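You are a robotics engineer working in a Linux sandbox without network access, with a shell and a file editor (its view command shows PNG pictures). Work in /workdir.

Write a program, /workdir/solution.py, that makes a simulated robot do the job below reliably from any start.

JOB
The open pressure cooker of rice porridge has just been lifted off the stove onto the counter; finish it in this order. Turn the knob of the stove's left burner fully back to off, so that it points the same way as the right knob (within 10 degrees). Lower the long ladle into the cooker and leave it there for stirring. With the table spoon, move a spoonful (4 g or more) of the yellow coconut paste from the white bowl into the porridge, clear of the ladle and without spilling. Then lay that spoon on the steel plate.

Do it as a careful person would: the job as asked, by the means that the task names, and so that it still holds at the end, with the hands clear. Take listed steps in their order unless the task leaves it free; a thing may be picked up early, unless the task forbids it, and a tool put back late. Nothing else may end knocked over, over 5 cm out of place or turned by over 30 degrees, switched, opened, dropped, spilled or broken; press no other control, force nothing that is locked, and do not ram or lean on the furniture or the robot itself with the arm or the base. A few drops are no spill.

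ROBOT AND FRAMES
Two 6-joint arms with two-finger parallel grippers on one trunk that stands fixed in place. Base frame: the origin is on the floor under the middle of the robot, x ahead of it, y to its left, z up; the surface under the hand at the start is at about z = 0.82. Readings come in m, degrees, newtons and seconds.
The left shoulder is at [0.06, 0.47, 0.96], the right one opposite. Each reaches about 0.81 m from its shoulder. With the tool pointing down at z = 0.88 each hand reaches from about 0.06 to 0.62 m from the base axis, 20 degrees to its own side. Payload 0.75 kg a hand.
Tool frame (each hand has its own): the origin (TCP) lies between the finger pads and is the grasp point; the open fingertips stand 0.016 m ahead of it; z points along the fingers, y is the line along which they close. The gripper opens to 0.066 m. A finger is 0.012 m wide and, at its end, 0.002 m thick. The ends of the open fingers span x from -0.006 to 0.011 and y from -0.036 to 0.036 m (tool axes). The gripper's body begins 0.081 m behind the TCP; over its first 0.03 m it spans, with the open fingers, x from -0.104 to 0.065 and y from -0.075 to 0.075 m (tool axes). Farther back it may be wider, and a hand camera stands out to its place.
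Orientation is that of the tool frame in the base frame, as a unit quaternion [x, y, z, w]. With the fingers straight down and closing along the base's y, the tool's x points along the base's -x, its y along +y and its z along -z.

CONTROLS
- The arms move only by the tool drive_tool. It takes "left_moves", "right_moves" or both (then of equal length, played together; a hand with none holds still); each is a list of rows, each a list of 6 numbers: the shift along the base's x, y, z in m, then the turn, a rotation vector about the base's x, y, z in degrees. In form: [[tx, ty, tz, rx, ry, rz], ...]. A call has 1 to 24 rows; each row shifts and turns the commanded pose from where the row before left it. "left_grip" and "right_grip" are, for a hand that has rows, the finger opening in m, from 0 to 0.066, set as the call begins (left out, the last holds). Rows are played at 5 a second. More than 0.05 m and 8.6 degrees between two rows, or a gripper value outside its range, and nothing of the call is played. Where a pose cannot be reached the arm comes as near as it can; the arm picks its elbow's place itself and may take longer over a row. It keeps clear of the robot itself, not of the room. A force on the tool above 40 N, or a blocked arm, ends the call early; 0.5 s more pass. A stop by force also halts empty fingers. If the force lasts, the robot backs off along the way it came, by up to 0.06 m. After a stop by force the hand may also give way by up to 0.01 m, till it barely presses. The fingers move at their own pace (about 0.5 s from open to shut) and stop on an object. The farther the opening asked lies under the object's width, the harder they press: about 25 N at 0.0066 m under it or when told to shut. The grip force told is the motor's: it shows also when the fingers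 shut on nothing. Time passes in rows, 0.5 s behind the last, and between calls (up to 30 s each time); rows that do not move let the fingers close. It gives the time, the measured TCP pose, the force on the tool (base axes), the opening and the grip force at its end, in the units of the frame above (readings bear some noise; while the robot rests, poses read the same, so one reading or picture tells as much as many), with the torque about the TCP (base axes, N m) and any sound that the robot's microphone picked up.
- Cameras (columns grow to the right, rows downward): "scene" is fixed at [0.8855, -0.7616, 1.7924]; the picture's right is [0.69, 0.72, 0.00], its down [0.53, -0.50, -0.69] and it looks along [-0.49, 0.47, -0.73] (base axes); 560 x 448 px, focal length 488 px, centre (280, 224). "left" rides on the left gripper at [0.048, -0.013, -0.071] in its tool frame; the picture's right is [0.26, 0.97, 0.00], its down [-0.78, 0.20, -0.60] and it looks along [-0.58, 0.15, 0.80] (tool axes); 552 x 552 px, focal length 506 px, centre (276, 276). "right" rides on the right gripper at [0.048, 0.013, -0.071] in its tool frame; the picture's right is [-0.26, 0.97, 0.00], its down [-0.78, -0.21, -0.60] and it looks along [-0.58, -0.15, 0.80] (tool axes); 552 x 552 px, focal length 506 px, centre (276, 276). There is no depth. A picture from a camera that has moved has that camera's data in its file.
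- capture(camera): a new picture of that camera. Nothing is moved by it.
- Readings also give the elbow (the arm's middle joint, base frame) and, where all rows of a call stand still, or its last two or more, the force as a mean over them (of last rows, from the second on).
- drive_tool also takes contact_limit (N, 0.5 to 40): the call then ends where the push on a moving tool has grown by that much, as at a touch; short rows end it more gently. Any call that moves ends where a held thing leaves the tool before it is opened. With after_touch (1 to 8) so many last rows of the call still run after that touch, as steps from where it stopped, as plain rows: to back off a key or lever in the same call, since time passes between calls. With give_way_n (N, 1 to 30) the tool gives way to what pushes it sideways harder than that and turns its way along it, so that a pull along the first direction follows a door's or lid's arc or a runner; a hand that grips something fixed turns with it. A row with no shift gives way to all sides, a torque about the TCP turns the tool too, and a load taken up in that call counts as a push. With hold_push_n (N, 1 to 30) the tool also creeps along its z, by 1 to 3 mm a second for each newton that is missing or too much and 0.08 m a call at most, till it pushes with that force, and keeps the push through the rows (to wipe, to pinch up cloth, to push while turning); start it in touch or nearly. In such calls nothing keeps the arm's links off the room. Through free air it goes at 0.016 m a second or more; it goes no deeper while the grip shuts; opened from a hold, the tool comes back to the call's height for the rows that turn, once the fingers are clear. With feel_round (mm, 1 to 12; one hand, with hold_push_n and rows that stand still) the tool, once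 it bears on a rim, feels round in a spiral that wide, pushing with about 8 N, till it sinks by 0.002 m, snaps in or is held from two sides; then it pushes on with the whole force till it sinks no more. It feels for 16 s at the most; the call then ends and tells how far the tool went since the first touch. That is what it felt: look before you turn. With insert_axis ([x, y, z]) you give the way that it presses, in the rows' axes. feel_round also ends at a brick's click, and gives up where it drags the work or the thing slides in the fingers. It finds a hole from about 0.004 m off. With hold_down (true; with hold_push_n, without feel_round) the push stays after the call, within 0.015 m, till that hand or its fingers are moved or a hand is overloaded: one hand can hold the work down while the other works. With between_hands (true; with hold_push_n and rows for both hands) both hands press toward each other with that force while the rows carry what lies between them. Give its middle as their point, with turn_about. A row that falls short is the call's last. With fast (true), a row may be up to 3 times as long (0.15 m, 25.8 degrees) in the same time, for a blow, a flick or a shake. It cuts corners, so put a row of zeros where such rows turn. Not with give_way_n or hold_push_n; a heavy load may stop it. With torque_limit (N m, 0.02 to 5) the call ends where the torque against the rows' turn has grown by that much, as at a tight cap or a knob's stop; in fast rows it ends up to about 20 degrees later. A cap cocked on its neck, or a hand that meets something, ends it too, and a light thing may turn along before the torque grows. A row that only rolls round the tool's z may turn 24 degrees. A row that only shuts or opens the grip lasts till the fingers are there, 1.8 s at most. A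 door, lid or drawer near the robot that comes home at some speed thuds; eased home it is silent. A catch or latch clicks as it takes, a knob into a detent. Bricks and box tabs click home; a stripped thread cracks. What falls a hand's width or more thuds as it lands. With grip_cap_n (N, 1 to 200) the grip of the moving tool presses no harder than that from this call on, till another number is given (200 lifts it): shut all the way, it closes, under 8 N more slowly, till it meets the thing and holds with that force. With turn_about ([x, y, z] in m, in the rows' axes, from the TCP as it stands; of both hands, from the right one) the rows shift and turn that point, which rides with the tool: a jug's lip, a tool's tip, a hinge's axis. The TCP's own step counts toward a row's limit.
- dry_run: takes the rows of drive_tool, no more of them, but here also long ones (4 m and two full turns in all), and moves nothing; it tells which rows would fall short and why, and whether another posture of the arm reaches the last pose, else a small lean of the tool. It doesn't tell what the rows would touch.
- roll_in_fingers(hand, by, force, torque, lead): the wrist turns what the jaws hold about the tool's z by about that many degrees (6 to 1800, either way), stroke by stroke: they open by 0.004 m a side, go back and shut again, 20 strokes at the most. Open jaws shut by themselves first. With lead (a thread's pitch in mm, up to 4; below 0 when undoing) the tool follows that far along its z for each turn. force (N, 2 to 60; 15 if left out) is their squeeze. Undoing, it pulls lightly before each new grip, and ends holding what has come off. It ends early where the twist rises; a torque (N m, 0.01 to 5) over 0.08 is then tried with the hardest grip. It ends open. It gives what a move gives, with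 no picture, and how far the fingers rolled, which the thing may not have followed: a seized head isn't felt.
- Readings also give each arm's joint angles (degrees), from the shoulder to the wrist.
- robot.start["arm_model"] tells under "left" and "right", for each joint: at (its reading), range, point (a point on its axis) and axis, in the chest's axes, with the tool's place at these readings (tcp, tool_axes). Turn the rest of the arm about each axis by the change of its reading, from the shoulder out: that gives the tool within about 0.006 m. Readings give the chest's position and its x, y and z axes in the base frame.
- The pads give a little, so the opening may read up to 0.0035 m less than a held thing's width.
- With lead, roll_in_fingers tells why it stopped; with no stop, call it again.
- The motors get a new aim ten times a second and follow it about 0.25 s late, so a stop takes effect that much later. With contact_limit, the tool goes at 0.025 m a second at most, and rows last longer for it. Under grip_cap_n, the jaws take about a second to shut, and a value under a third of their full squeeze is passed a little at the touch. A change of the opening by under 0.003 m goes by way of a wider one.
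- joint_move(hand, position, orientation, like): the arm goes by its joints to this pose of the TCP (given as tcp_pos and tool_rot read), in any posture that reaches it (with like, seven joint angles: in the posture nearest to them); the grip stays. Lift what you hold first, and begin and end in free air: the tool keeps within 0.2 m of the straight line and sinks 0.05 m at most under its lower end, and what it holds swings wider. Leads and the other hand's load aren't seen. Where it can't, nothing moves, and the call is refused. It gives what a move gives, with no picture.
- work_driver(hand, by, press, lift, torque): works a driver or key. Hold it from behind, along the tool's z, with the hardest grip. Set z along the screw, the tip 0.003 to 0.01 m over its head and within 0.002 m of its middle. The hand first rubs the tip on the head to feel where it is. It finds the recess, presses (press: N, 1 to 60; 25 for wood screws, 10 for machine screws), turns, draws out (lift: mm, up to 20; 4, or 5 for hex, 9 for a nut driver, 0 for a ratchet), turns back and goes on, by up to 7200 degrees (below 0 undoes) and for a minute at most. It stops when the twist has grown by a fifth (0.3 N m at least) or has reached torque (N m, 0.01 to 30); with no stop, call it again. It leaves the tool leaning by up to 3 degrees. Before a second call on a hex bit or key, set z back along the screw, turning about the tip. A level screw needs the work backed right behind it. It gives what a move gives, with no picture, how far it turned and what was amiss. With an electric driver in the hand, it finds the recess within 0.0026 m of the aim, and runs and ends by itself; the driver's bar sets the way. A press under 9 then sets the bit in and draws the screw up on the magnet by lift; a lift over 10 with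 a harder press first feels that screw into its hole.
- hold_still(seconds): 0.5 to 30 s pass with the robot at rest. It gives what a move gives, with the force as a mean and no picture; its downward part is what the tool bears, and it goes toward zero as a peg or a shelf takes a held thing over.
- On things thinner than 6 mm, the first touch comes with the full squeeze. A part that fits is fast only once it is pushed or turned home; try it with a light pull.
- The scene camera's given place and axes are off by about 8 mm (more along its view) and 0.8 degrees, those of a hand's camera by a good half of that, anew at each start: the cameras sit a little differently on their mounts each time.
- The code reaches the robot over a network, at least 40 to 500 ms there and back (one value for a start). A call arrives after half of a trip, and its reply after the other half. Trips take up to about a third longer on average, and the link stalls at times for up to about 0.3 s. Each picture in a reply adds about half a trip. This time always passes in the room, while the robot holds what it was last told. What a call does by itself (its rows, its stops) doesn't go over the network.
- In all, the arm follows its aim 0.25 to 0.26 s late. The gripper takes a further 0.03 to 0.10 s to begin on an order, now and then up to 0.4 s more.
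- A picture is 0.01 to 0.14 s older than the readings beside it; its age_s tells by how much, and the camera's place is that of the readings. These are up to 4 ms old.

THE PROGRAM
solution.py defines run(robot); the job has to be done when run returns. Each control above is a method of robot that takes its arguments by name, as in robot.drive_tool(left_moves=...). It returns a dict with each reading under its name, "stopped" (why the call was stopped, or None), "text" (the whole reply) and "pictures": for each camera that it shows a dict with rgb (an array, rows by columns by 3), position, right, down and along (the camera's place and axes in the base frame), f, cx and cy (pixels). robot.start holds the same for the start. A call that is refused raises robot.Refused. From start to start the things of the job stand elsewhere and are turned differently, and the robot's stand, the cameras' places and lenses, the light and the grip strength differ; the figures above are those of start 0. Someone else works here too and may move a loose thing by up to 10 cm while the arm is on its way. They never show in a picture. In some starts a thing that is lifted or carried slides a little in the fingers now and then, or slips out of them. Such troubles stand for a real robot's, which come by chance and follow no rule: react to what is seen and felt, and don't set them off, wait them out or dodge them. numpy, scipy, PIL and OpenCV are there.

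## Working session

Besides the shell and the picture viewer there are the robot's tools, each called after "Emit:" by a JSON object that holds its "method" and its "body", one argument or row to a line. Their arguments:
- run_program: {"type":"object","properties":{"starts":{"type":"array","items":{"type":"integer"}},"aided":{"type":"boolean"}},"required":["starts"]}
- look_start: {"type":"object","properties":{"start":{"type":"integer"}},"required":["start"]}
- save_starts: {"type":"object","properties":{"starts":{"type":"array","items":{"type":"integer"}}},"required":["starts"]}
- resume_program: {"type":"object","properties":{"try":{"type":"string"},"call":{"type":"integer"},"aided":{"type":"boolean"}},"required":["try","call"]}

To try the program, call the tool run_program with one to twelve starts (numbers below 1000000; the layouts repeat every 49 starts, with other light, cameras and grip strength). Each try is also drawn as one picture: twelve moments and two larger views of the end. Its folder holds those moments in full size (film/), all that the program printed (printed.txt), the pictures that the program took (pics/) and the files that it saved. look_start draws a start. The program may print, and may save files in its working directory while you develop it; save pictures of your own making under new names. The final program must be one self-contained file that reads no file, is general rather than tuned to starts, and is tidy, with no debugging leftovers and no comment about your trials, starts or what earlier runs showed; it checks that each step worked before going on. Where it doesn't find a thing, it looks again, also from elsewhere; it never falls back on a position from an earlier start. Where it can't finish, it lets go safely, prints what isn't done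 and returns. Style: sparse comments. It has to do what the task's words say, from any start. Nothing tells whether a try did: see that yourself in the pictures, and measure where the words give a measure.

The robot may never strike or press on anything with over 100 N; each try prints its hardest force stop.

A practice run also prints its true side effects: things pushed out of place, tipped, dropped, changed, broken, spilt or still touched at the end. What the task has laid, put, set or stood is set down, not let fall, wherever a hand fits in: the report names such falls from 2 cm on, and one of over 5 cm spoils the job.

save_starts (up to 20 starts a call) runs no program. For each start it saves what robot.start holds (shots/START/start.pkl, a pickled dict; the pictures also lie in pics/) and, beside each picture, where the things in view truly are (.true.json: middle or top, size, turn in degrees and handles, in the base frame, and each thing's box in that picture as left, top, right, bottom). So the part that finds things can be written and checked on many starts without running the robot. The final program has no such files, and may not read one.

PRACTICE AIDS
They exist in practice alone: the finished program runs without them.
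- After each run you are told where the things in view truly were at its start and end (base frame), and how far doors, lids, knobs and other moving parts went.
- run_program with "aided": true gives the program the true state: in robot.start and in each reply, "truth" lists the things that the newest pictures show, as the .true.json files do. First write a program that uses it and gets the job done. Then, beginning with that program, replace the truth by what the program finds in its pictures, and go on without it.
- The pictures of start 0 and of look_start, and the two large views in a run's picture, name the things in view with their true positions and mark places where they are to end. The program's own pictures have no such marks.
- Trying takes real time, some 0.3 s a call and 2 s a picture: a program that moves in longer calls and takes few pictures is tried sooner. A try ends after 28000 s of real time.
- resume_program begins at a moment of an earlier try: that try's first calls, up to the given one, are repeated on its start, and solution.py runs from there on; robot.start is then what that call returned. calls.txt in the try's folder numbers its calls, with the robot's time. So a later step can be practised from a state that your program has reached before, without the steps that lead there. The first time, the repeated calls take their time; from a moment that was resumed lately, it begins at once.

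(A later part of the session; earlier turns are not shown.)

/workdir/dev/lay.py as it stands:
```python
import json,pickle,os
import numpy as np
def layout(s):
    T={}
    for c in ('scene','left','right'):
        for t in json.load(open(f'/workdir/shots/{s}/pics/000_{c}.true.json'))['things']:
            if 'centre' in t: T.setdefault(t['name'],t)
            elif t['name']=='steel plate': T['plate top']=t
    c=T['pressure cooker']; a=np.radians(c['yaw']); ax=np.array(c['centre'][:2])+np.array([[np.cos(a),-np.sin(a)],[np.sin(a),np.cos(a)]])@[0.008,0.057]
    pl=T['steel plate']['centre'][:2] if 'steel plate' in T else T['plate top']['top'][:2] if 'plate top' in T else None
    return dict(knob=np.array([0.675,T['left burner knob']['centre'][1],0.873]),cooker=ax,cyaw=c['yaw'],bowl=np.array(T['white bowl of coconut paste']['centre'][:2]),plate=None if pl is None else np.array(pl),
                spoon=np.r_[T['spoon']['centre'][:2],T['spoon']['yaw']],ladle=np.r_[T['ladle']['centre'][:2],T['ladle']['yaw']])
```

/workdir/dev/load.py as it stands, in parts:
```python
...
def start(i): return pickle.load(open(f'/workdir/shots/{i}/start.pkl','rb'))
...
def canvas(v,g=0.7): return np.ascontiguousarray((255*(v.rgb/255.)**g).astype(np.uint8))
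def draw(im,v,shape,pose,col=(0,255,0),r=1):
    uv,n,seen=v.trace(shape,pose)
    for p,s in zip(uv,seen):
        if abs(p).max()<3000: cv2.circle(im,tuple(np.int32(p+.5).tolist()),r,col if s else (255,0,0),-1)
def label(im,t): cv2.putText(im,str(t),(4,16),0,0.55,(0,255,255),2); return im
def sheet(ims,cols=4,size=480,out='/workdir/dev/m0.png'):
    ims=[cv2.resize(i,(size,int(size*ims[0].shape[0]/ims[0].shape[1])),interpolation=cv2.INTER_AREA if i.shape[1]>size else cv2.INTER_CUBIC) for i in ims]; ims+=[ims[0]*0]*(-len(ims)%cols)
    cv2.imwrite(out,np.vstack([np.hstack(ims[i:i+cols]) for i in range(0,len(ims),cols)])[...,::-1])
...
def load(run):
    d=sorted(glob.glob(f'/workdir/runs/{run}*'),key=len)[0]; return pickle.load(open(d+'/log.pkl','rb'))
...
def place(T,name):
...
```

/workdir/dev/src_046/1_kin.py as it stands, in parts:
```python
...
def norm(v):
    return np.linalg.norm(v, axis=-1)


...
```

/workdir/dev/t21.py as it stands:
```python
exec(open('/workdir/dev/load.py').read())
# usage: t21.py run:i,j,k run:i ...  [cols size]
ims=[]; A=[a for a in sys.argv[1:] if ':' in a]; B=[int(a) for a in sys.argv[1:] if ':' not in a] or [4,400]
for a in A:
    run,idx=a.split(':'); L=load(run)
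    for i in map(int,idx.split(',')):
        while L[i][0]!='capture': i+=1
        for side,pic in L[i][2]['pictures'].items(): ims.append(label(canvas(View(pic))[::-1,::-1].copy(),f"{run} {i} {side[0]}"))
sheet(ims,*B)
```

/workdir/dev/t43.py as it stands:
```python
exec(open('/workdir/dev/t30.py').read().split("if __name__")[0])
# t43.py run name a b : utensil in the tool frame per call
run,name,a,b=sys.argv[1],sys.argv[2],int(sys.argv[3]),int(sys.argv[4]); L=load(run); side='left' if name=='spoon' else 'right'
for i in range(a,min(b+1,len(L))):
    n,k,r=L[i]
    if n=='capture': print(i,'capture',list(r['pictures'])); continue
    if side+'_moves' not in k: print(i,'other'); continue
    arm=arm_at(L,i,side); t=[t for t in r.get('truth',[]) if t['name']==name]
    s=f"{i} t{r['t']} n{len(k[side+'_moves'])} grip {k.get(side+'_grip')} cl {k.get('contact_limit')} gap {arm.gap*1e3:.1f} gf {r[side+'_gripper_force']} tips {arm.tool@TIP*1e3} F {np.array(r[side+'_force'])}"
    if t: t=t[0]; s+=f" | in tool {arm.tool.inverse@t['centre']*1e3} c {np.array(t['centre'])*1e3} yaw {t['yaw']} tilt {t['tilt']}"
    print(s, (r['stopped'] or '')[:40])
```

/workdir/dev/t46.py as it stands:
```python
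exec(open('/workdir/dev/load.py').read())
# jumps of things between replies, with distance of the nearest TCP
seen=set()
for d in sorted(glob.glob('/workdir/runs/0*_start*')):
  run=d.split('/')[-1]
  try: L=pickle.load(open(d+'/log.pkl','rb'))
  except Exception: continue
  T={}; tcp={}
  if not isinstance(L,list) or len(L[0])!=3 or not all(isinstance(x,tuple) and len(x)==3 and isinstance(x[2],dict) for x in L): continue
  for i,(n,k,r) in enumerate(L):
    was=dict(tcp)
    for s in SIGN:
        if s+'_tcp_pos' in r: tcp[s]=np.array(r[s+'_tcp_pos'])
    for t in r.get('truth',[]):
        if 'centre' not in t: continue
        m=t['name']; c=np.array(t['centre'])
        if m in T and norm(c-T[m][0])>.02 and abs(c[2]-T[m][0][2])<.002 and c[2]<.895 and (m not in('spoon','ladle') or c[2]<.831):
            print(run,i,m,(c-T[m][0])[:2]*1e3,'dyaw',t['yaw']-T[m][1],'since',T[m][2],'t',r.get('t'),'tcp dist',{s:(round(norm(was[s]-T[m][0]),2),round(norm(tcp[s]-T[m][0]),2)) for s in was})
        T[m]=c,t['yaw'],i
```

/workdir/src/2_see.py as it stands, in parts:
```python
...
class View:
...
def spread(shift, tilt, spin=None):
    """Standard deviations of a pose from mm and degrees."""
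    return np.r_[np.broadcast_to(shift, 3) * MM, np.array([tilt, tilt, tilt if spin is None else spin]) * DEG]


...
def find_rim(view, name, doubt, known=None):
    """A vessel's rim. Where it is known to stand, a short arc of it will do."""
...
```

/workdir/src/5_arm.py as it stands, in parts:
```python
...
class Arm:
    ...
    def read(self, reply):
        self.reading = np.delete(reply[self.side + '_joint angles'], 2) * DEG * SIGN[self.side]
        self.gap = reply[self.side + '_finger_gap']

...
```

```bash
cd /workdir/dev; sed -i "s/if 'centre' not in t: continue/if 'centre' not in t or 'yaw' not in t: continue/" t46.py; python3 t46.py
```

```text
016_start0 0 steel bowl [ -5. 145.] dyaw 0.0 since 0 t 0.0 tcp dist {}
016_start0 1 steel bowl [   5. -145.] dyaw 0.0 since 0 t 4.5 tcp dist {'left': (np.float64(0.44), np.float64(0.57)), 'right': (np.float64(0.89), np.float64(0.89))}
017_start0 0 steel bowl [ -5. 145.] dyaw 0.0 since 0 t 0.0 tcp dist {}
017_start0 1 steel bowl [   5. -145.] dyaw 0.0 since 0 t 4.3 tcp dist {'left': (np.float64(0.44), np.float64(0.57)), 'right': (np.float64(0.89), np.float64(0.89))}
018_start0 0 steel bowl [ -5. 145.] dyaw 0.0 since 0 t 0.0 tcp dist {}
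018_start0 1 steel bowl [   5. -145.] dyaw 0.0 since 0 t 4.2 tcp dist {'left': (np.float64(0.44), np.float64(0.57)), 'right': (np.float64(0.89), np.float64(0.89))}
019_start0 0 steel bowl [ -5. 145.] dyaw 0.0 since 0 t 0.0 tcp dist {}
019_start0 1 steel bowl [   5. -145.] dyaw 0.0 since 0 t 3.7 tcp dist {'left': (np.float64(0.44), np.float64(0.56)), 'right': (np.float64(0.89), np.float64(0.89))}
019_start39 0 steel bowl [ -5. 145.] dyaw 0.0 since 0 t 0.0 tcp dist {}
019_start39 1 steel bowl [   5. -145.] dyaw 0.0 since 0 t 3.6 tcp dist {'left': (np.float64(0.44), np.float64(0.56)), 'right': (np.float64(0.86), np.float64(0.86))}
020_start39 0 steel bowl [ -5. 145.] dyaw 0.0 since 0 t 0.0 tcp dist {}
020_start39 1 steel bowl [   5. -145.] dyaw 0.0 since 0 t 3.8 tcp dist {'left': (np.float64(0.44), np.float64(0.56)), 'right': (np.float64(0.86), np.float64(0.86))}
028_start5 49 spoon [ 52. -26.] dyaw 10.0 since 48 t 67.6 tcp dist {'left': (np.float64(0.11), np.float64(0.06)), 'right': (np.float64(0.62), np.float64(0.62))}
029_start5 49 spoon [ 52. -19.] dyaw 7.0 since 48 t 70.7 tcp dist {'left': (np.float64(0.12), np.float64(0.06)), 'right': (np.float64(0.61), np.float64(0.61))}
029_start5 88 steel bowl [ -5. 145.] dyaw 0.0 since 88 t 128.2 tcp dist {'left': (np.float64(0.55), np.float64(0.37)), 'right': (np.float64(1.02), np.float64(1.02))}
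029_start5 89 steel bowl [   5. -145.] dyaw 0.0 since 88 t None tcp dist {'left': (np.float64(0.43), np.float64(0.43)), 'right': (np.float64(1.15), np.float64(1.15))}
029_start5 89 steel bowl [ -5. 145.] dyaw 0.0 since 89 t None tcp dist {'left': (np.float64(0.37), np.float64(0.37)), 'right': (np.float64(1.02), np.float64(1.02))}
029_start5 90 steel bowl [   5. -145.] dyaw 0.0 since 89 t 131.8 tcp dist {'left': (np.float64(0.43), np.float64(0.52)), 'right': (np.float64(1.15), np.float64(1.15))}
029_start5 92 steel bowl [ -5. 145.] dyaw 0.0 since 92 t 135.8 tcp dist {'left': (np.float64(0.4), np.float64(0.28)), 'right': (np.float64(1.02), np.float64(1.02))}
029_start5 93 steel bowl [   5. -145.] dyaw 0.0 since 92 t None tcp dist {'left': (np.float64(0.36), np.float64(0.36)), 'right': (np.float64(1.15), np.float64(1.15))}
029_start5 93 steel bowl [ -5. 145.] dyaw 0.0 since 93 t None tcp dist {'left': (np.float64(0.28), np.float64(0.28)), 'right': (np.float64(1.02), np.float64(1.02))}
029_start5 94 steel bowl [   5. -145.] dyaw 0.0 since 93 t 140.0 tcp dist {'left': (np.float64(0.36), np.float64(0.51)), 'right': (np.float64(1.15), np.float64(1.15))}
029_start5 103 steel bowl [ -5. 145.] dyaw 0.0 since 103 t 154.7 tcp dist {'left': (np.float64(0.55), np.float64(0.37)), 'right': (np.float64(1.02), np.float64(1.02))}
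029_start5 104 steel bowl [   5. -145.] dyaw 0.0 since 103 t None tcp dist {'left': (np.float64(0.43), np.float64(0.43)), 'right': (np.float64(1.15), np.float64(1.15))}
029_start5 104 steel bowl [ -5. 145.] dyaw 0.0 since 104 t None tcp dist {'left': (np.float64(0.37), np.float64(0.37)), 'right': (np.float64(1.02), np.float64(1.02))}
029_start5 105 steel bowl [   5. -145.] dyaw 0.0 since 104 t 158.2 tcp dist {'left': (np.float64(0.43), np.float64(0.52)), 'right': (np.float64(1.15), np.float64(1.15))}
029_start5 107 steel bowl [ -5. 145.] dyaw 0.0 since 107 t 162.3 tcp dist {'left': (np.float64(0.4), np.float64(0.28)), 'right': (np.float64(1.02), np.float64(1.02))}
029_start5 108 steel bowl [   5. -145.] dyaw 0.0 since 107 t None tcp dist {'left': (np.float64(0.36), np.float64(0.36)), 'right': (np.float64(1.15), np.float64(1.15))}
029_start5 108 steel bowl [ -5. 145.] dyaw 0.0 since 108 t None tcp dist {'left': (np.float64(0.28), np.float64(0.28)), 'right': (np.float64(1.02), np.float64(1.02))}
029_start5 109 steel bowl [   5. -145.] dyaw 0.0 since 108 t 166.3 tcp dist {'left': (np.float64(0.36), np.float64(0.51)), 'right': (np.float64(1.15), np.float64(1.15))}
029_start5 118 steel bowl [ -5. 145.] dyaw 0.0 since 118 t 181.4 tcp dist {'left': (np.float64(0.55), np.float64(0.37)), 'right': (np.float64(1.02), np.float64(1.02))}
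029_start5 119 steel bowl [   5. -145.] dyaw 0.0 since 118 t None tcp dist {'left': (np.float64(0.43), np.float64(0.43)), 'right': (np.float64(1.15), np.float64(1.15))}
029_start5 119 steel bowl [ -5. 145.] dyaw 0.0 since 119 t None tcp dist {'left': (np.float64(0.37), np.float64(0.37)), 'right': (np.float64(1.02), np.float64(1.02))}
029_start5 120 steel bowl [   5. -145.] dyaw 0.0 since 119 t 184.7 tcp dist {'left': (np.float64(0.43), np.float64(0.52)), 'right': (np.float64(1.15), np.float64(1.15))}
029_start5 122 steel bowl [ -5. 145.] dyaw 0.0 since 122 t 188.3 tcp dist {'left': (np.float64(0.4), np.float64(0.28)), 'right': (np.float64(1.02), np.float64(1.02))}
029_start5 123 steel bowl [   5. -145.] dyaw 0.0 since 122 t None tcp dist {'left': (np.float64(0.36), np.float64(0.36)), 'right': (np.float64(1.15), np.float64(1.15))}
029_start5 123 steel bowl [ -5. 145.] dyaw 0.0 since 123 t None tcp dist {'left': (np.float64(0.28), np.float64(0.28)), 'right': (np.float64(1.02), np.float64(1.02))}
029_start5 124 steel bowl [   5. -145.] dyaw 0.0 since 123 t 192.1 tcp dist {'left': (np.float64(0.36), np.float64(0.51)), 'right': (np.float64(1.15), np.float64(1.15))}
029_start5 133 steel bowl [ -5. 145.] dyaw 0.0 since 133 t 206.3 tcp dist {'left': (np.float64(0.55), np.float64(0.37)), 'right': (np.float64(1.02), np.float64(1.02))}
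029_start5 134 steel bowl [   5. -145.] dyaw 0.0 since 133 t None tcp dist {'left': (np.float64(0.43), np.float64(0.43)), 'right': (np.float64(1.15), np.float64(1.15))}
029_start5 134 steel bowl [ -5. 145.] dyaw 0.0 since 134 t None tcp dist {'left': (np.float64(0.37), np.float64(0.37)), 'right': (np.float64(1.02), np.float64(1.02))}
029_start5 135 steel bowl [   5. -145.] dyaw 0.0 since 134 t 209.8 tcp dist {'left': (np.float64(0.43), np.float64(0.52)), 'right': (np.float64(1.15), np.float64(1.15))}
029_start5 137 steel bowl [ -5. 145.] dyaw 0.0 since 137 t 213.6 tcp dist {'left': (np.float64(0.4), np.float64(0.28)), 'right': (np.float64(1.02), np.float64(1.02))}
029_start5 138 steel bowl [   5. -145.] dyaw 0.0 since 137 t None tcp dist {'left': (np.float64(0.36), np.float64(0.36)), 'right': (np.float64(1.15), np.float64(1.15))}
029_start5 138 steel bowl [ -5. 145.] dyaw 0.0 since 138 t None tcp dist {'left': (np.float64(0.28), np.float64(0.28)), 'right': (np.float64(1.02), np.float64(1.02))}
029_start5 139 steel bowl [   5. -145.] dyaw 0.0 since 138 t 217.5 tcp dist {'left': (np.float64(0.36), np.float64(0.51)), 'right': (np.float64(1.15), np.float64(1.15))}
029_start5 148 steel bowl [ -5. 145.] dyaw 0.0 since 148 t 231.9 tcp dist {'left': (np.float64(0.55), np.float64(0.37)), 'right': (np.float64(1.02), np.float64(1.02))}
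029_start5 149 steel bowl [   5. -145.] dyaw 0.0 since 148 t None tcp dist {'left': (np.float64(0.43), np.float64(0.43)), 'right': (np.float64(1.15), np.float64(1.15))}
029_start5 149 steel bowl [ -5. 145.] dyaw 0.0 since 149 t None tcp dist {'left': (np.float64(0.37), np.float64(0.37)), 'right': (np.float64(1.02), np.float64(1.02))}
029_start5 150 steel bowl [   5. -145.] dyaw 0.0 since 149 t 235.7 tcp dist {'left': (np.float64(0.43), np.float64(0.52)), 'right': (np.float64(1.15), np.float64(1.15))}
029_start5 152 steel bowl [ -5. 145.] dyaw 0.0 since 152 t 239.7 tcp dist {'left': (np.float64(0.4), np.float64(0.28)), 'right': (np.float64(1.02), np.float64(1.02))}
029_start5 153 steel bowl [   5. -145.] dyaw 0.0 since 152 t None tcp dist {'left': (np.float64(0.36), np.float64(0.36)), 'right': (np.float64(1.15), np.float64(1.15))}
029_start5 153 steel bowl [ -5. 145.] dyaw 0.0 since 153 t None tcp dist {'left': (np.float64(0.28), np.float64(0.28)), 'right': (np.float64(1.02), np.float64(1.02))}
029_start5 154 steel bowl [   5. -145.] dyaw 0.0 since 153 t 243.8 tcp dist {'left': (np.float64(0.36), np.float64(0.51)), 'right': (np.float64(1.15), np.float64(1.15))}
029_start5 163 steel bowl [ -5. 145.] dyaw 0.0 since 163 t 257.7 tcp dist {'left': (np.float64(0.55), np.float64(0.37)), 'right': (np.float64(1.02), np.float64(1.02))}
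029_start5 164 steel bowl [   5. -145.] dyaw 0.0 since 163 t None tcp dist {'left': (np.float64(0.43), np.float64(0.43)), 'right': (np.float64(1.15), np.float64(1.15))}
029_start5 164 steel bowl [ -5. 145.] dyaw 0.0 since 164 t None tcp dist {'left': (np.float64(0.37), np.float64(0.37)), 'right': (np.float64(1.02), np.float64(1.02))}
029_start5 165 steel bowl [   5. -145.] dyaw 0.0 since 164 t 261.0 tcp dist {'left': (np.float64(0.43), np.float64(0.52)), 'right': (np.float64(1.15), np.float64(1.15))}
029_start5 167 steel bowl [ -5. 145.] dyaw 0.0 since 167 t 264.5 tcp dist {'left': (np.float64(0.4), np.float64(0.28)), 'right': (np.float64(1.02), np.float64(1.02))}
029_start5 168 steel bowl [   5. -145.] dyaw 0.0 since 167 t None tcp dist {'left': (np.float64(0.36), np.float64(0.36)), 'right': (np.float64(1.15), np.float64(1.15))}
029_start5 168 steel bowl [ -5. 145.] dyaw 0.0 since 168 t None tcp dist {'left': (np.float64(0.28), np.float64(0.28)), 'right': (np.float64(1.02), np.float64(1.02))}
029_start5 169 steel bowl [   5. -145.] dyaw 0.0 since 168 t 268.2 tcp dist {'left': (np.float64(0.36), np.float64(0.51)), 'right': (np.float64(1.15), np.float64(1.15))}
029_start6 81 steel bowl [ -5. 145.] dyaw 0.0 since 81 t 139.3 tcp dist {'left': (np.float64(0.59), np.float64(0.32)), 'right': (np.float64(0.88), np.float64(0.88))}
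029_start6 82 steel bowl [   5. -145.] dyaw 0.0 since 81 t None tcp dist {'left': (np.float64(0.4), np.float64(0.4)), 'right': (np.float64(1.0), np.float64(1.0))}
029_start6 82 steel bowl [ -5. 145.] dyaw 0.0 since 82 t None tcp dist {'left': (np.float64(0.32), np.float64(0.32)), 'right': (np.float64(0.88), np.float64(0.88))}
029_start6 83 steel bowl [   5. -145.] dyaw 0.0 since 82 t 140.9 tcp dist {'left': (np.float64(0.4), np.float64(0.38)), 'right': (np.float64(1.0), np.float64(1.0))}
029_start6 83 steel bowl [ -5. 145.] dyaw 0.0 since 83 t 140.9 tcp dist {'left': (np.float64(0.32), np.float64(0.31)), 'right': (np.float64(0.88), np.float64(0.88))}
029_start6 84 steel bowl [   5. -145.] dyaw 0.0 since 83 t 142.4 tcp dist {'left': (np.float64(0.38), np.float64(0.37)), 'right': (np.float64(1.0), np.float64(1.0))}
029_start6 84 steel bowl [ -5. 145.] dyaw 0.0 since 84 t 142.4 tcp dist {'left': (np.float64(0.31), np.float64(0.3)), 'right': (np.float64(0.88), np.float64(0.88))}
029_start6 85 steel bowl [   5. -145.] dyaw 0.0 since 84 t 144.2 tcp dist {'left': (np.float64(0.37), np.float64(0.37)), 'right': (np.float64(1.0), np.float64(1.0))}
029_start6 85 steel bowl [ -5. 145.] dyaw 0.0 since 85 t 144.2 tcp dist {'left': (np.float64(0.3), np.float64(0.29)), 'right': (np.float64(0.88), np.float64(0.88))}
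029_start6 86 steel bowl [   5. -145.] dyaw 0.0 since 85 t 145.8 tcp dist {'left': (np.float64(0.37), np.float64(0.37)), 'right': (np.float64(1.0), np.float64(1.0))}
029_start6 86 steel bowl [ -5. 145.] dyaw 0.0 since 86 t 145.8 tcp dist {'left': (np.float64(0.29), np.float64(0.29)), 'right': (np.float64(0.88), np.float64(0.88))}
029_start6 87 steel bowl [   5. -145.] dyaw 0.0 since 86 t 148.0 tcp dist {'left': (np.float64(0.37), np.float64(0.38)), 'right': (np.float64(1.0), np.float64(1.0))}
029_start6 87 steel bowl [ -5. 145.] dyaw 0.0 since 87 t 148.0 tcp dist {'left': (np.float64(0.29), np.float64(0.31)), 'right': (np.float64(0.88), np.float64(0.88))}
029_start6 88 steel bowl [   5. -145.] dyaw 0.0 since 87 t 150.2 tcp dist {'left': (np.float64(0.38), np.float64(0.49)), 'right': (np.float64(1.0), np.float64(1.0))}
029_start7 76 steel bowl [ -5. 145.] dyaw 0.0 since 76 t 131.1 tcp dist {'left': (np.float64(0.6), np.float64(0.3)), 'right': (np.float64(0.87), np.float64(0.87))}
029_start7 77 steel bowl [   5. -145.] dyaw 0.0 since 76 t None tcp dist {'left': (np.float64(0.36), np.float64(0.36)), 'right': (np.float64(1.0), np.float64(1.0))}
029_start7 77 steel bowl [ -5. 145.] dyaw 0.0 since 77 t None tcp dist {'left': (np.float64(0.3), np.float64(0.3)), 'right': (np.float64(0.87), np.float64(0.87))}
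029_start7 78 steel bowl [   5. -145.] dyaw 0.0 since 77 t 132.7 tcp dist {'left': (np.float64(0.36), np.float64(0.34)), 'right': (np.float64(1.0), np.float64(1.0))}
029_start7 78 steel bowl [ -5. 145.] dyaw 0.0 since 78 t 132.7 tcp dist {'left': (np.float64(0.3), np.float64(0.28)), 'right': (np.float64(0.87), np.float64(0.87))}
029_start7 79 steel bowl [   5. -145.] dyaw 0.0 since 78 t 134.2 tcp dist {'left': (np.float64(0.34), np.float64(0.33)), 'right': (np.float64(1.0), np.float64(1.0))}
029_start7 79 steel bowl [ -5. 145.] dyaw 0.0 since 79 t 134.2 tcp dist {'left': (np.float64(0.28), np.float64(0.27)), 'right': (np.float64(0.87), np.float64(0.87))}
029_start7 80 steel bowl [   5. -145.] dyaw 0.0 since 79 t 136.2 tcp dist {'left': (np.float64(0.33), np.float64(0.33)), 'right': (np.float64(1.0), np.float64(1.0))}
029_start7 80 steel bowl [ -5. 145.] dyaw 0.0 since 80 t 136.2 tcp dist {'left': (np.float64(0.27), np.float64(0.27)), 'right': (np.float64(0.87), np.float64(0.87))}
029_start7 81 steel bowl [   5. -145.] dyaw 0.0 since 80 t 138.1 tcp dist {'left': (np.float64(0.33), np.float64(0.33)), 'right': (np.float64(1.0), np.float64(1.0))}
029_start7 81 steel bowl [ -5. 145.] dyaw 0.0 since 81 t 138.1 tcp dist {'left': (np.float64(0.27), np.float64(0.27)), 'right': (np.float64(0.87), np.float64(0.87))}
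029_start7 82 steel bowl [   5. -145.] dyaw 0.0 since 81 t 140.0 tcp dist {'left': (np.float64(0.33), np.float64(0.34)), 'right': (np.float64(1.0), np.float64(1.0))}
029_start7 82 steel bowl [ -5. 145.] dyaw 0.0 since 82 t 140.0 tcp dist {'left': (np.float64(0.27), np.float64(0.28)), 'right': (np.float64(0.87), np.float64(0.87))}
029_start7 83 steel bowl [   5. -145.] dyaw 0.0 since 82 t 142.4 tcp dist {'left': (np.float64(0.34), np.float64(0.47)), 'right': (np.float64(1.0), np.float64(1.0))}
029_start9 75 steel bowl [ -5. 145.] dyaw 0.0 since 75 t 130.1 tcp dist {'left': (np.float64(0.6), np.float64(0.32)), 'right': (np.float64(0.87), np.float64(0.87))}
029_start9 76 steel bowl [   5. -145.] dyaw 0.0 since 75 t None tcp dist {'left': (np.float64(0.37), np.float64(0.37)), 'right': (np.float64(1.0), np.float64(1.0))}
029_start9 76 steel bowl [ -5. 145.] dyaw 0.0 since 76 t None tcp dist {'left': (np.float64(0.32), np.float64(0.32)), 'right': (np.float64(0.87), np.float64(0.87))}
029_start9 77 steel bowl [   5. -145.] dyaw 0.0 since 76 t 131.6 tcp dist {'left': (np.float64(0.37), np.float64(0.35)), 'right': (np.float64(1.0), np.float64(1.0))}
< truncated lines 95-192 >
...), np.float64(0.87))}
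039_start8 114 steel bowl [   5. -145.] dyaw 0.0 since 113 t 191.8 tcp dist {'left': (np.float64(0.36), np.float64(0.35)), 'right': (np.float64(1.0), np.float64(1.0))}
039_start8 114 steel bowl [ -5. 145.] dyaw 0.0 since 114 t 191.8 tcp dist {'left': (np.float64(0.29), np.float64(0.28)), 'right': (np.float64(0.87), np.float64(0.87))}
039_start8 115 steel bowl [   5. -145.] dyaw 0.0 since 114 t 193.3 tcp dist {'left': (np.float64(0.35), np.float64(0.34)), 'right': (np.float64(1.0), np.float64(1.0))}
039_start8 115 steel bowl [ -5. 145.] dyaw 0.0 since 115 t 193.3 tcp dist {'left': (np.float64(0.28), np.float64(0.27)), 'right': (np.float64(0.87), np.float64(0.87))}
039_start8 116 steel bowl [   5. -145.] dyaw 0.0 since 115 t 194.8 tcp dist {'left': (np.float64(0.34), np.float64(0.34)), 'right': (np.float64(1.0), np.float64(1.0))}
039_start8 116 steel bowl [ -5. 145.] dyaw 0.0 since 116 t 194.8 tcp dist {'left': (np.float64(0.27), np.float64(0.27)), 'right': (np.float64(0.87), np.float64(0.87))}
039_start8 117 steel bowl [   5. -145.] dyaw 0.0 since 116 t 196.2 tcp dist {'left': (np.float64(0.34), np.float64(0.34)), 'right': (np.float64(1.0), np.float64(1.0))}
039_start8 117 steel bowl [ -5. 145.] dyaw 0.0 since 117 t 196.2 tcp dist {'left': (np.float64(0.27), np.float64(0.27)), 'right': (np.float64(0.87), np.float64(0.87))}
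039_start8 118 steel bowl [   5. -145.] dyaw 0.0 since 117 t 198.1 tcp dist {'left': (np.float64(0.34), np.float64(0.34)), 'right': (np.float64(1.0), np.float64(1.0))}
039_start8 118 steel bowl [ -5. 145.] dyaw 0.0 since 118 t 198.1 tcp dist {'left': (np.float64(0.27), np.float64(0.28)), 'right': (np.float64(0.87), np.float64(0.87))}
039_start8 119 steel bowl [   5. -145.] dyaw 0.0 since 118 t 200.3 tcp dist {'left': (np.float64(0.34), np.float64(0.46)), 'right': (np.float64(1.0), np.float64(1.0))}
040_start0 0 steel bowl [ -5. 145.] dyaw 0.0 since 0 t 0.0 tcp dist {}
040_start0 1 steel bowl [   5. -145.] dyaw 0.0 since 0 t 4.0 tcp dist {'left': (np.float64(0.44), np.float64(0.56)), 'right': (np.float64(0.89), np.float64(0.89))}
040_start39 0 steel bowl [ -5. 145.] dyaw 0.0 since 0 t 0.0 tcp dist {}
040_start39 1 steel bowl [   5. -145.] dyaw 0.0 since 0 t 4.0 tcp dist {'left': (np.float64(0.44), np.float64(0.56)), 'right': (np.float64(0.86), np.float64(0.86))}
040_start88 0 steel bowl [ -5. 145.] dyaw 0.0 since 0 t 0.0 tcp dist {}
040_start88 1 steel bowl [   5. -145.] dyaw 0.0 since 0 t 3.8 tcp dist {'left': (np.float64(0.44), np.float64(0.56)), 'right': (np.float64(0.93), np.float64(0.93))}
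041_start0 0 steel bowl [ -5. 145.] dyaw 0.0 since 0 t 0.0 tcp dist {}
041_start0 1 steel bowl [   5. -145.] dyaw 0.0 since 0 t 4.0 tcp dist {'left': (np.float64(0.44), np.float64(0.56)), 'right': (np.float64(0.89), np.float64(0.89))}
042_start0 0 steel bowl [ -5. 145.] dyaw 0.0 since 0 t 0.0 tcp dist {}
042_start0 1 steel bowl [   5. -145.] dyaw 0.0 since 0 t 4.2 tcp dist {'left': (np.float64(0.44), np.float64(0.56)), 'right': (np.float64(0.89), np.float64(0.89))}
042_start39 0 steel bowl [ -5. 145.] dyaw 0.0 since 0 t 0.0 tcp dist {}
042_start39 1 steel bowl [   5. -145.] dyaw 0.0 since 0 t 4.0 tcp dist {'left': (np.float64(0.44), np.float64(0.56)), 'right': (np.float64(0.86), np.float64(0.86))}
043_start0 0 steel bowl [ -5. 145.] dyaw 0.0 since 0 t 0.0 tcp dist {}
043_start0 1 steel bowl [   5. -145.] dyaw 0.0 since 0 t 4.1 tcp dist {'left': (np.float64(0.44), np.float64(0.56)), 'right': (np.float64(0.89), np.float64(0.89))}
043_start39 0 steel bowl [ -5. 145.] dyaw 0.0 since 0 t 0.0 tcp dist {}
043_start39 1 steel bowl [   5. -145.] dyaw 0.0 since 0 t 3.9 tcp dist {'left': (np.float64(0.44), np.float64(0.56)), 'right': (np.float64(0.86), np.float64(0.86))}
044_start115 0 steel bowl [ -5. 145.] dyaw 0.0 since 0 t 0.0 tcp dist {}
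044_start115 1 steel bowl [   5. -145.] dyaw 0.0 since 0 t 4.1 tcp dist {'left': (np.float64(0.44), np.float64(0.55)), 'right': (np.float64(0.9), np.float64(0.9))}
044_start88 0 steel bowl [ -5. 145.] dyaw 0.0 since 0 t 0.0 tcp dist {}
044_start88 1 steel bowl [   5. -145.] dyaw 0.0 since 0 t 4.3 tcp dist {'left': (np.float64(0.44), np.float64(0.56)), 'right': (np.float64(0.93), np.float64(0.93))}
044_start98 0 steel bowl [ -5. 145.] dyaw 0.0 since 0 t 0.0 tcp dist {}
044_start98 1 steel bowl [   5. -145.] dyaw 0.0 since 0 t 4.3 tcp dist {'left': (np.float64(0.44), np.float64(0.56)), 'right': (np.float64(0.9), np.float64(0.9))}
045_start0 0 steel bowl [ -5. 145.] dyaw 0.0 since 0 t 0.0 tcp dist {}
045_start0 1 steel bowl [   5. -145.] dyaw 0.0 since 0 t 4.2 tcp dist {'left': (np.float64(0.44), np.float64(0.56)), 'right': (np.float64(0.89), np.float64(0.89))}
045_start115 0 steel bowl [ -5. 145.] dyaw 0.0 since 0 t 0.0 tcp dist {}
045_start115 1 steel bowl [   5. -145.] dyaw 0.0 since 0 t 4.3 tcp dist {'left': (np.float64(0.44), np.float64(0.55)), 'right': (np.float64(0.9), np.float64(0.9))}
045_start39 0 steel bowl [ -5. 145.] dyaw 0.0 since 0 t 0.0 tcp dist {}
045_start39 1 steel bowl [   5. -145.] dyaw 0.0 since 0 t 4.0 tcp dist {'left': (np.float64(0.44), np.float64(0.56)), 'right': (np.float64(0.86), np.float64(0.86))}
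046_start0 0 steel bowl [ -5. 145.] dyaw 0.0 since 0 t 0.0 tcp dist {}
046_start0 1 steel bowl [   5. -145.] dyaw 0.0 since 0 t 4.1 tcp dist {'left': (np.float64(0.44), np.float64(0.56)), 'right': (np.float64(0.89), np.float64(0.89))}
046_start88 0 steel bowl [ -5. 145.] dyaw 0.0 since 0 t 0.0 tcp dist {}
046_start88 1 steel bowl [   5. -145.] dyaw 0.0 since 0 t 3.8 tcp dist {'left': (np.float64(0.44), np.float64(0.56)), 'right': (np.float64(0.93), np.float64(0.93))}
047_start19 89 steel bowl [ -5. 145.] dyaw 0.0 since 89 t 176.0 tcp dist {'left': (np.float64(0.61), np.float64(0.28)), 'right': (np.float64(0.88), np.float64(0.88))}
047_start19 90 steel bowl [   5. -145.] dyaw 0.0 since 89 t None tcp dist {'left': (np.float64(0.34), np.float64(0.34)), 'right': (np.float64(1.01), np.float64(1.01))}
047_start19 90 steel bowl [ -5. 145.] dyaw 0.0 since 90 t None tcp dist {'left': (np.float64(0.28), np.float64(0.28)), 'right': (np.float64(0.88), np.float64(0.88))}
047_start19 93 steel bowl [   5. -145.] dyaw 0.0 since 90 t 187.1 tcp dist {'left': (np.float64(0.54), np.float64(0.35)), 'right': (np.float64(1.01), np.float64(1.01))}
047_start19 93 steel bowl [ -5. 145.] dyaw 0.0 since 93 t 187.1 tcp dist {'left': (np.float64(0.5), np.float64(0.3)), 'right': (np.float64(0.88), np.float64(0.88))}
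047_start19 94 steel bowl [   5. -145.] dyaw 0.0 since 93 t None tcp dist {'left': (np.float64(0.35), np.float64(0.35)), 'right': (np.float64(1.01), np.float64(1.01))}
047_start19 94 steel bowl [ -5. 145.] dyaw 0.0 since 94 t None tcp dist {'left': (np.float64(0.3), np.float64(0.3)), 'right': (np.float64(0.88), np.float64(0.88))}
047_start19 97 steel bowl [   5. -145.] dyaw 0.0 since 94 t 199.3 tcp dist {'left': (np.float64(0.56), np.float64(0.34)), 'right': (np.float64(1.01), np.float64(1.01))}
047_start19 97 steel bowl [ -5. 145.] dyaw 0.0 since 97 t 199.3 tcp dist {'left': (np.float64(0.52), np.float64(0.29)), 'right': (np.float64(0.88), np.float64(0.88))}
047_start19 98 steel bowl [   5. -145.] dyaw 0.0 since 97 t 200.6 tcp dist {'left': (np.float64(0.34), np.float64(0.32)), 'right': (np.float64(1.01), np.float64(1.01))}
047_start19 98 steel bowl [ -5. 145.] dyaw 0.0 since 98 t 200.6 tcp dist {'left': (np.float64(0.29), np.float64(0.27)), 'right': (np.float64(0.88), np.float64(0.88))}
047_start19 99 steel bowl [   5. -145.] dyaw 0.0 since 98 t 202.3 tcp dist {'left': (np.float64(0.32), np.float64(0.32)), 'right': (np.float64(1.01), np.float64(1.01))}
047_start19 99 steel bowl [ -5. 145.] dyaw 0.0 since 99 t 202.3 tcp dist {'left': (np.float64(0.27), np.float64(0.27)), 'right': (np.float64(0.88), np.float64(0.88))}
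047_start19 100 steel bowl [   5. -145.] dyaw 0.0 since 99 t 203.8 tcp dist {'left': (np.float64(0.32), np.float64(0.32)), 'right': (np.float64(1.01), np.float64(1.01))}
047_start19 100 steel bowl [ -5. 145.] dyaw 0.0 since 100 t 203.8 tcp dist {'left': (np.float64(0.27), np.float64(0.26)), 'right': (np.float64(0.88), np.float64(0.88))}
047_start19 101 steel bowl [   5. -145.] dyaw 0.0 since 100 t 205.5 tcp dist {'left': (np.float64(0.32), np.float64(0.32)), 'right': (np.float64(1.01), np.float64(1.01))}
047_start19 101 steel bowl [ -5. 145.] dyaw 0.0 since 101 t 205.5 tcp dist {'left': (np.float64(0.26), np.float64(0.26)), 'right': (np.float64(0.88), np.float64(0.88))}
047_start19 102 steel bowl [   5. -145.] dyaw 0.0 since 101 t 207.6 tcp dist {'left': (np.float64(0.32), np.float64(0.32)), 'right': (np.float64(1.01), np.float64(1.01))}
047_start19 102 steel bowl [ -5. 145.] dyaw 0.0 since 102 t 207.6 tcp dist {'left': (np.float64(0.26), np.float64(0.27)), 'right': (np.float64(0.88), np.float64(0.88))}
047_start19 105 steel bowl [   5. -145.] dyaw 0.0 since 102 t 212.8 tcp dist {'left': (np.float64(0.51), np.float64(0.48)), 'right': (np.float64(1.01), np.float64(1.01))}
047_start21 88 steel bowl [ -5. 145.] dyaw 0.0 since 88 t 143.6 tcp dist {'left': (np.float64(0.63), np.float64(0.3)), 'right': (np.float64(0.88), np.float64(0.88))}
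047_start21 89 steel bowl [   5. -145.] dyaw 0.0 since 88 t 144.5 tcp dist {'left': (np.float64(0.38), np.float64(0.36)), 'right': (np.float64(1.01), np.float64(1.01))}
047_start21 89 steel bowl [ -5. 145.] dyaw 0.0 since 89 t 144.5 tcp dist {'left': (np.float64(0.3), np.float64(0.29)), 'right': (np.float64(0.88), np.float64(0.88))}
047_start21 90 steel bowl [   5. -145.] dyaw 0.0 since 89 t 145.5 tcp dist {'left': (np.float64(0.36), np.float64(0.34)), 'right': (np.float64(1.01), np.float64(1.01))}
047_start21 90 steel bowl [ -5. 145.] dyaw 0.0 since 90 t 145.5 tcp dist {'left': (np.float64(0.29), np.float64(0.26)), 'right': (np.float64(0.88), np.float64(0.88))}
047_start21 91 steel bowl [   5. -145.] dyaw 0.0 since 90 t 147.0 tcp dist {'left': (np.float64(0.34), np.float64(0.33)), 'right': (np.float64(1.01), np.float64(1.01))}
047_start21 91 steel bowl [ -5. 145.] dyaw 0.0 since 91 t 147.0 tcp dist {'left': (np.float64(0.26), np.float64(0.25)), 'right': (np.float64(0.88), np.float64(0.88))}
047_start21 92 steel bowl [   5. -145.] dyaw 0.0 since 91 t 148.4 tcp dist {'left': (np.float64(0.33), np.float64(0.33)), 'right': (np.float64(1.01), np.float64(1.01))}
047_start21 92 steel bowl [ -5. 145.] dyaw 0.0 since 92 t 148.4 tcp dist {'left': (np.float64(0.25), np.float64(0.25)), 'right': (np.float64(0.88), np.float64(0.88))}
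047_start21 93 steel bowl [   5. -145.] dyaw 0.0 since 92 t 149.8 tcp dist {'left': (np.float64(0.33), np.float64(0.33)), 'right': (np.float64(1.01), np.float64(1.01))}
047_start21 93 steel bowl [ -5. 145.] dyaw 0.0 since 93 t 149.8 tcp dist {'left': (np.float64(0.25), np.float64(0.25)), 'right': (np.float64(0.88), np.float64(0.88))}
047_start21 94 steel bowl [   5. -145.] dyaw 0.0 since 93 t 151.7 tcp dist {'left': (np.float64(0.33), np.float64(0.33)), 'right': (np.float64(1.01), np.float64(1.01))}
047_start21 94 steel bowl [ -5. 145.] dyaw 0.0 since 94 t 151.7 tcp dist {'left': (np.float64(0.25), np.float64(0.26)), 'right': (np.float64(0.88), np.float64(0.88))}
047_start21 97 steel bowl [   5. -145.] dyaw 0.0 since 94 t 155.7 tcp dist {'left': (np.float64(0.51), np.float64(0.5)), 'right': (np.float64(1.01), np.float64(1.01))}
047_start22 124 steel bowl [ -5. 145.] dyaw 0.0 since 124 t 211.1 tcp dist {'left': (np.float64(0.62), np.float64(0.3)), 'right': (np.float64(0.88), np.float64(0.88))}
047_start22 125 steel bowl [   5. -145.] dyaw 0.0 since 124 t None tcp dist {'left': (np.float64(0.37), np.float64(0.37)), 'right': (np.float64(1.01), np.float64(1.01))}
047_start22 125 steel bowl [ -5. 145.] dyaw 0.0 since 125 t None tcp dist {'left': (np.float64(0.3), np.float64(0.3)), 'right': (np.float64(0.88), np.float64(0.88))}
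047_start22 126 steel bowl [   5. -145.] dyaw 0.0 since 125 t 212.3 tcp dist {'left': (np.float64(0.37), np.float64(0.35)), 'right': (np.float64(1.01), np.float64(1.01))}
047_start22 126 steel bowl [ -5. 145.] dyaw 0.0 since 126 t 212.3 tcp dist {'left': (np.float64(0.3), np.float64(0.28)), 'right': (np.float64(0.88), np.float64(0.88))}
047_start22 127 steel bowl [   5. -145.] dyaw 0.0 since 126 t 213.6 tcp dist {'left': (np.float64(0.35), np.float64(0.35)), 'right': (np.float64(1.01), np.float64(1.01))}
047_start22 127 steel bowl [ -5. 145.] dyaw 0.0 since 127 t 213.6 tcp dist {'left': (np.float64(0.28), np.float64(0.27)), 'right': (np.float64(0.88), np.float64(0.88))}
047_start22 128 steel bowl [   5. -145.] dyaw 0.0 since 127 t 215.0 tcp dist {'left': (np.float64(0.35), np.float64(0.34)), 'right': (np.float64(1.01), np.float64(1.01))}
047_start22 128 steel bowl [ -5. 145.] dyaw 0.0 since 128 t 215.0 tcp dist {'left': (np.float64(0.27), np.float64(0.27)), 'right': (np.float64(0.88), np.float64(0.88))}
047_start22 129 steel bowl [   5. -145.] dyaw 0.0 since 128 t 217.6 tcp dist {'left': (np.float64(0.34), np.float64(0.34)), 'right': (np.float64(1.01), np.float64(1.01))}
047_start22 129 steel bowl [ -5. 145.] dyaw 0.0 since 129 t 217.6 tcp dist {'left': (np.float64(0.27), np.float64(0.27)), 'right': (np.float64(0.88), np.float64(0.88))}
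047_start22 130 steel bowl [   5. -145.] dyaw 0.0 since 129 t 219.3 tcp dist {'left': (np.float64(0.34), np.float64(0.35)), 'right': (np.float64(1.01), np.float64(1.01))}
047_start22 130 steel bowl [ -5. 145.] dyaw 0.0 since 130 t 219.3 tcp dist {'left': (np.float64(0.27), np.float64(0.28)), 'right': (np.float64(0.88), np.float64(0.88))}
047_start22 133 steel bowl [   5. -145.] dyaw 0.0 since 130 t 223.5 tcp dist {'left': (np.float64(0.53), np.float64(0.52)), 'right': (np.float64(1.01), np.float64(1.01))}
047_start23 45 pressure cooker [55. -3.] dyaw 16.0 since 44 t 74.6 tcp dist {'left': (np.float64(0.55), np.float64(0.55)), 'right': (np.float64(0.27), np.float64(0.16))}
047_start27 49 spoon [ 36. -65.] dyaw -7.0 since 48 t 74.9 tcp dist {'left': (np.float64(0.1), np.float64(0.04)), 'right': (np.float64(0.64), np.float64(0.64))}
047_start27 79 steel bowl [ -5. 145.] dyaw 0.0 since 79 t 127.5 tcp dist {'left': (np.float64(0.33), np.float64(0.32)), 'right': (np.float64(0.57), np.float64(0.57))}
047_start27 80 steel bowl [   5. -145.] dyaw 0.0 since 79 t 131.9 tcp dist {'left': (np.float64(0.45), np.float64(0.45)), 'right': (np.float64(0.7), np.float64(0.7))}
047_start27 88 steel bowl [ -5. 145.] dyaw 0.0 since 88 t 143.4 tcp dist {'left': (np.float64(0.33), np.float64(0.32)), 'right': (np.float64(0.58), np.float64(0.58))}
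047_start27 89 steel bowl [   5. -145.] dyaw 0.0 since 88 t 148.4 tcp dist {'left': (np.float64(0.45), np.float64(0.45)), 'right': (np.float64(0.71), np.float64(0.71))}
047_start28 11 steel bowl [   5. -145.] dyaw 0.0 since 0 t None tcp dist {'left': (np.float64(0.48), np.float64(0.48)), 'right': (np.float64(0.97), np.float64(0.97))}
```

```bash
cd /workdir/dev; ls ../shots | wc -l; cat > t47.py <<'E'
exec(open('/workdir/dev/load.py').read())
import os
E={n:[] for n in RIM_RADIUS}; bad=[]; ims=[]
for s in sorted(map(int,os.listdir('../shots'))):
    S=start(s); T={t['name']:t for f in glob.glob(f'../shots/{s}/pics/*.true.json') for t in (lambda j: j if isinstance(j,list) else j.get('things',j))(json.load(open(f))) if 'centre' in t}
    v=View(S['pictures']['scene']); im=canvas(v); miss=False
    for n in RIM_RADIUS:
        t0=time.time(); p=find_rim(v,n,spread([30,30,12],2))
        if p is None or not norm((p.p-place(T,n))[:2])<.06: bad.append((s,n,p and (p.p-place(T,n)).round(2))); miss=True
        else: E[n].append(np.r_[(p.p-place(T,n))*1e3,p.support*100])
        if p: draw(im,v,SHAPES[n],p,r=0)
    if miss: ims.append(label(im,s))
print(bad)
for n in E: print(n,len(E[n]),np.mean(E[n],0),np.std(E[n],0))
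if ims: sheet(ims[:6],3,560)
E
python3 t47.py
```

```text
40
[(1, 'plate', array([nan, nan, nan])), (6, 'plate', array([ 0.1, -0.4,  0. ])), (8, 'plate', array([nan, nan, nan])), (11, 'plate', array([nan, nan, nan])), (16, 'plate', array([nan, nan, nan])), (19, 'plate', array([nan, nan, nan])), (22, 'plate', array([nan, nan, nan])), (25, 'plate', array([nan, nan, nan])), (26, 'plate', array([nan, nan, nan])), (27, 'plate', array([nan, nan, nan])), (29, 'plate', array([nan, nan, nan])), (35, 'plate', array([nan, nan, nan]))]
bowl 40 [ 2.2 -1.   2.7 99.8] [ 9.8 11.   8.3  0.5]
plate 28 [ 4.6 -5.   5.5 98.2] [10.7 14.7  8.8  4.2]
cooker 40 [ -2.8  -1.7 -10.8  92.1] [9.3 9.4 9.4 4.6]
```

View /workdir/dev/m0.png

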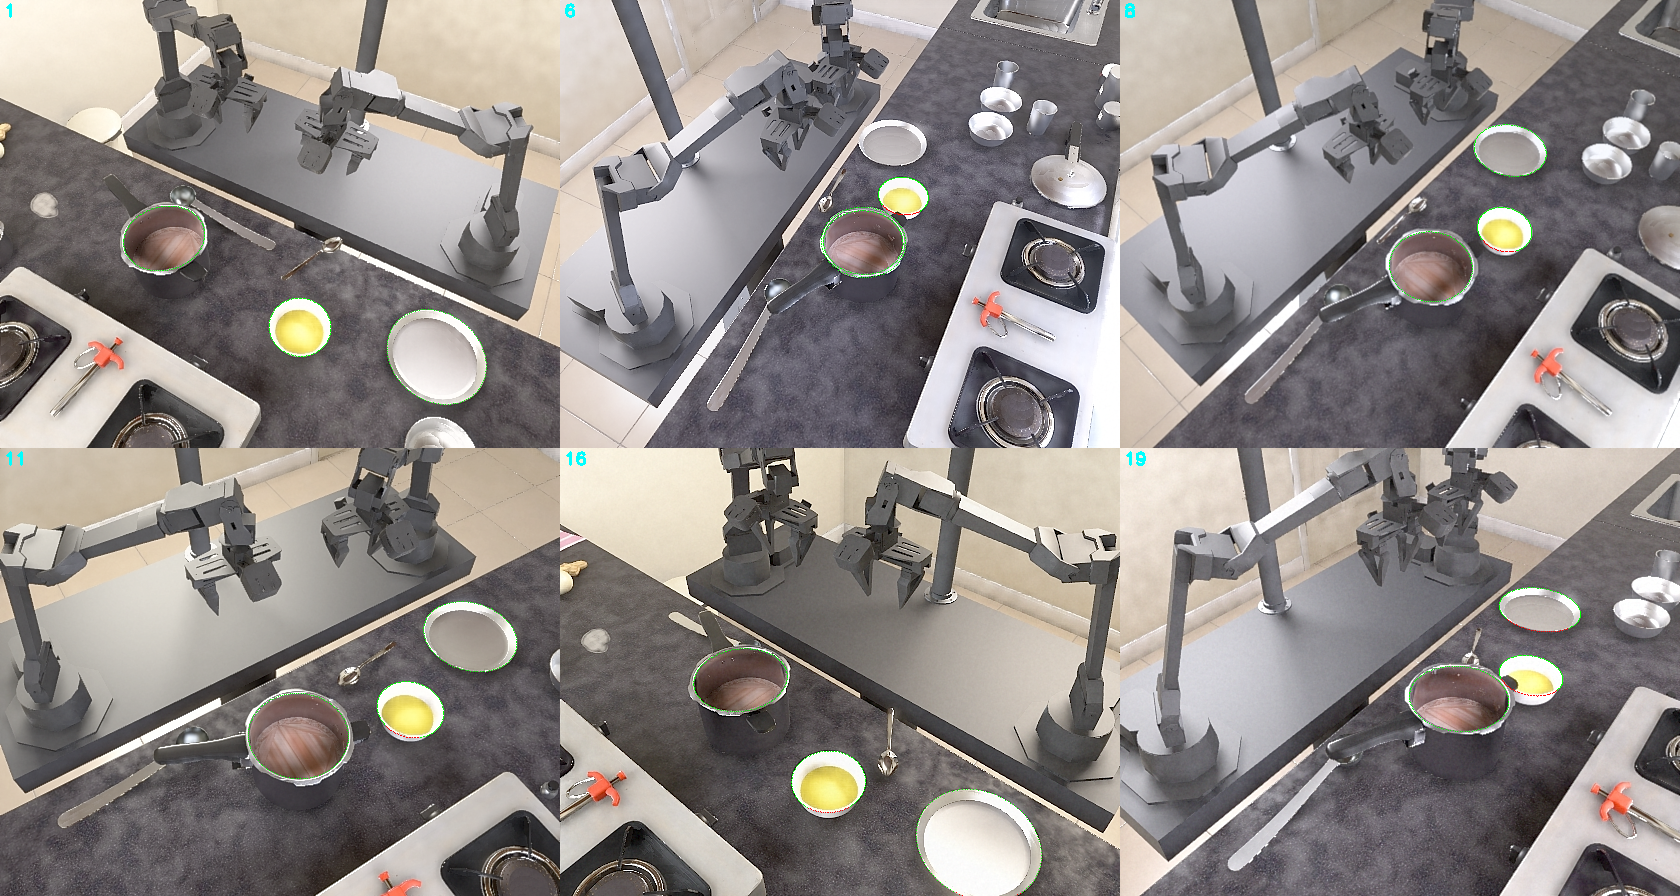

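```bash
cd /workdir/dev; python3 t43.py 047_start23 ladle 22 24 | cut -c1-200; python3 t43.py 047_start23 ladle 36 47 | cut -c1-200; python3 t21.py 047_start23:26,28,31,33,35,37,40,46 4 400
```

```text
22 t36.2 n4 grip None cl None gap 24.1 gf 30.3 tips [ 308.4 -321.2  879.8] F [  0.7  -1.2 -12.2] | in tool [22.2 10.9  2.7] c [ 299. -345.  877.] yaw -89.0 tilt 10 
23 t38.9 n14 grip None cl None gap 0.0 gf 23.3 tips [ 368.  -241.1 1045.2] F [13.1  7.6  2.9] | in tool [232.3 -12.2 157.6] c [ 311. -386.  825.] yaw -92.0 tilt 10 stopped in row 10 (right hand): the 
24 t41.2 n8 grip 0.066 cl None gap 65.9 gf 0.0 tips [ 296.7 -421.3 1105.6] F [9.3 2.9 5.7] | in tool [ 10.3  30.3 297.5] c [ 311. -386.  825.] yaw -92.0 tilt 10 
36 t59.5 n6 grip 0.066 cl None gap 65.9 gf 0.1 tips [ 315.8 -405.4  906.5] F [ 0.9 -0.8  5.8] | in tool [-11.3  -6.2  98.5] c [ 311. -386.  825.] yaw -92.0 tilt 10 
37 capture ['right']
38 t62.7 n6 grip 0.066 cl None gap 65.9 gf 0.0 tips [ 323.3 -366.6  915.9] F [1.  2.6 4.7] | in tool [77.3 12.7 71.7] c [ 311. -386.  825.] yaw -92.0 tilt 10 
39 t64.2 n4 grip None cl None gap 65.9 gf 0.1 tips [ 322.3 -365.5  852.8] F [2.8 0.6 6.5] | in tool [36.9 11.2 22.9] c [ 311. -386.  825.] yaw -92.0 tilt 10 
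40 capture ['right']
41 t65.9 n2 grip 0.04166549528352623 cl None gap 41.9 gf 0.1 tips [ 323.4 -361.5  837.7] F [ 0.4 -2.4  6.6] | in tool [29.8 12.4  9. ] c [ 311. -386.  825.] yaw -92.0 tilt 10 
42 t67.6 n5 grip None cl 7 gap 41.5 gf 0.1 tips [ 324.7 -361.4  826.8] F [ 0.8 -2.4 -0.3] | in tool [22.5 13.7  0.9] c [ 311. -386.  825.] yaw -92.0 tilt 10 stopped in row 5 (right hand): the force
43 t69.1 n3 grip 0 cl None gap 24.1 gf 29.8 tips [ 324.7 -361.4  826.8] F [ 1.7 -1.4 -0.1] | in tool [22.5 13.7  0.9] c [ 311. -386.  825.] yaw -92.0 tilt 9 
44 t70.8 n5 grip None cl None gap 24.1 gf 29.8 tips [ 323.5 -360.9  879.4] F [  0.5   2.5 -13.5] | in tool [21.8 12.4  0.9] c [ 311. -385.  878.] yaw -92.0 tilt 10 
45 t74.6 n15 grip None cl None gap 24.1 gf 30.5 tips [ 376.9 -147.  1025.6] F [11.6 12.6  2. ] | in tool [26.   1.9 -2.6] c [ 357. -168. 1032.] yaw -130.0 tilt 23 
46 capture ['right']
47 t76.5 n4 grip None cl None gap 24.1 gf 30.3 tips [ 314.8 -208.9 1159.1] F [ 0.4  2.8 -8.9] | in tool [23.6  3.6 -3.7] c [ 294. -228. 1164.] yaw -131.0 tilt 15 
```

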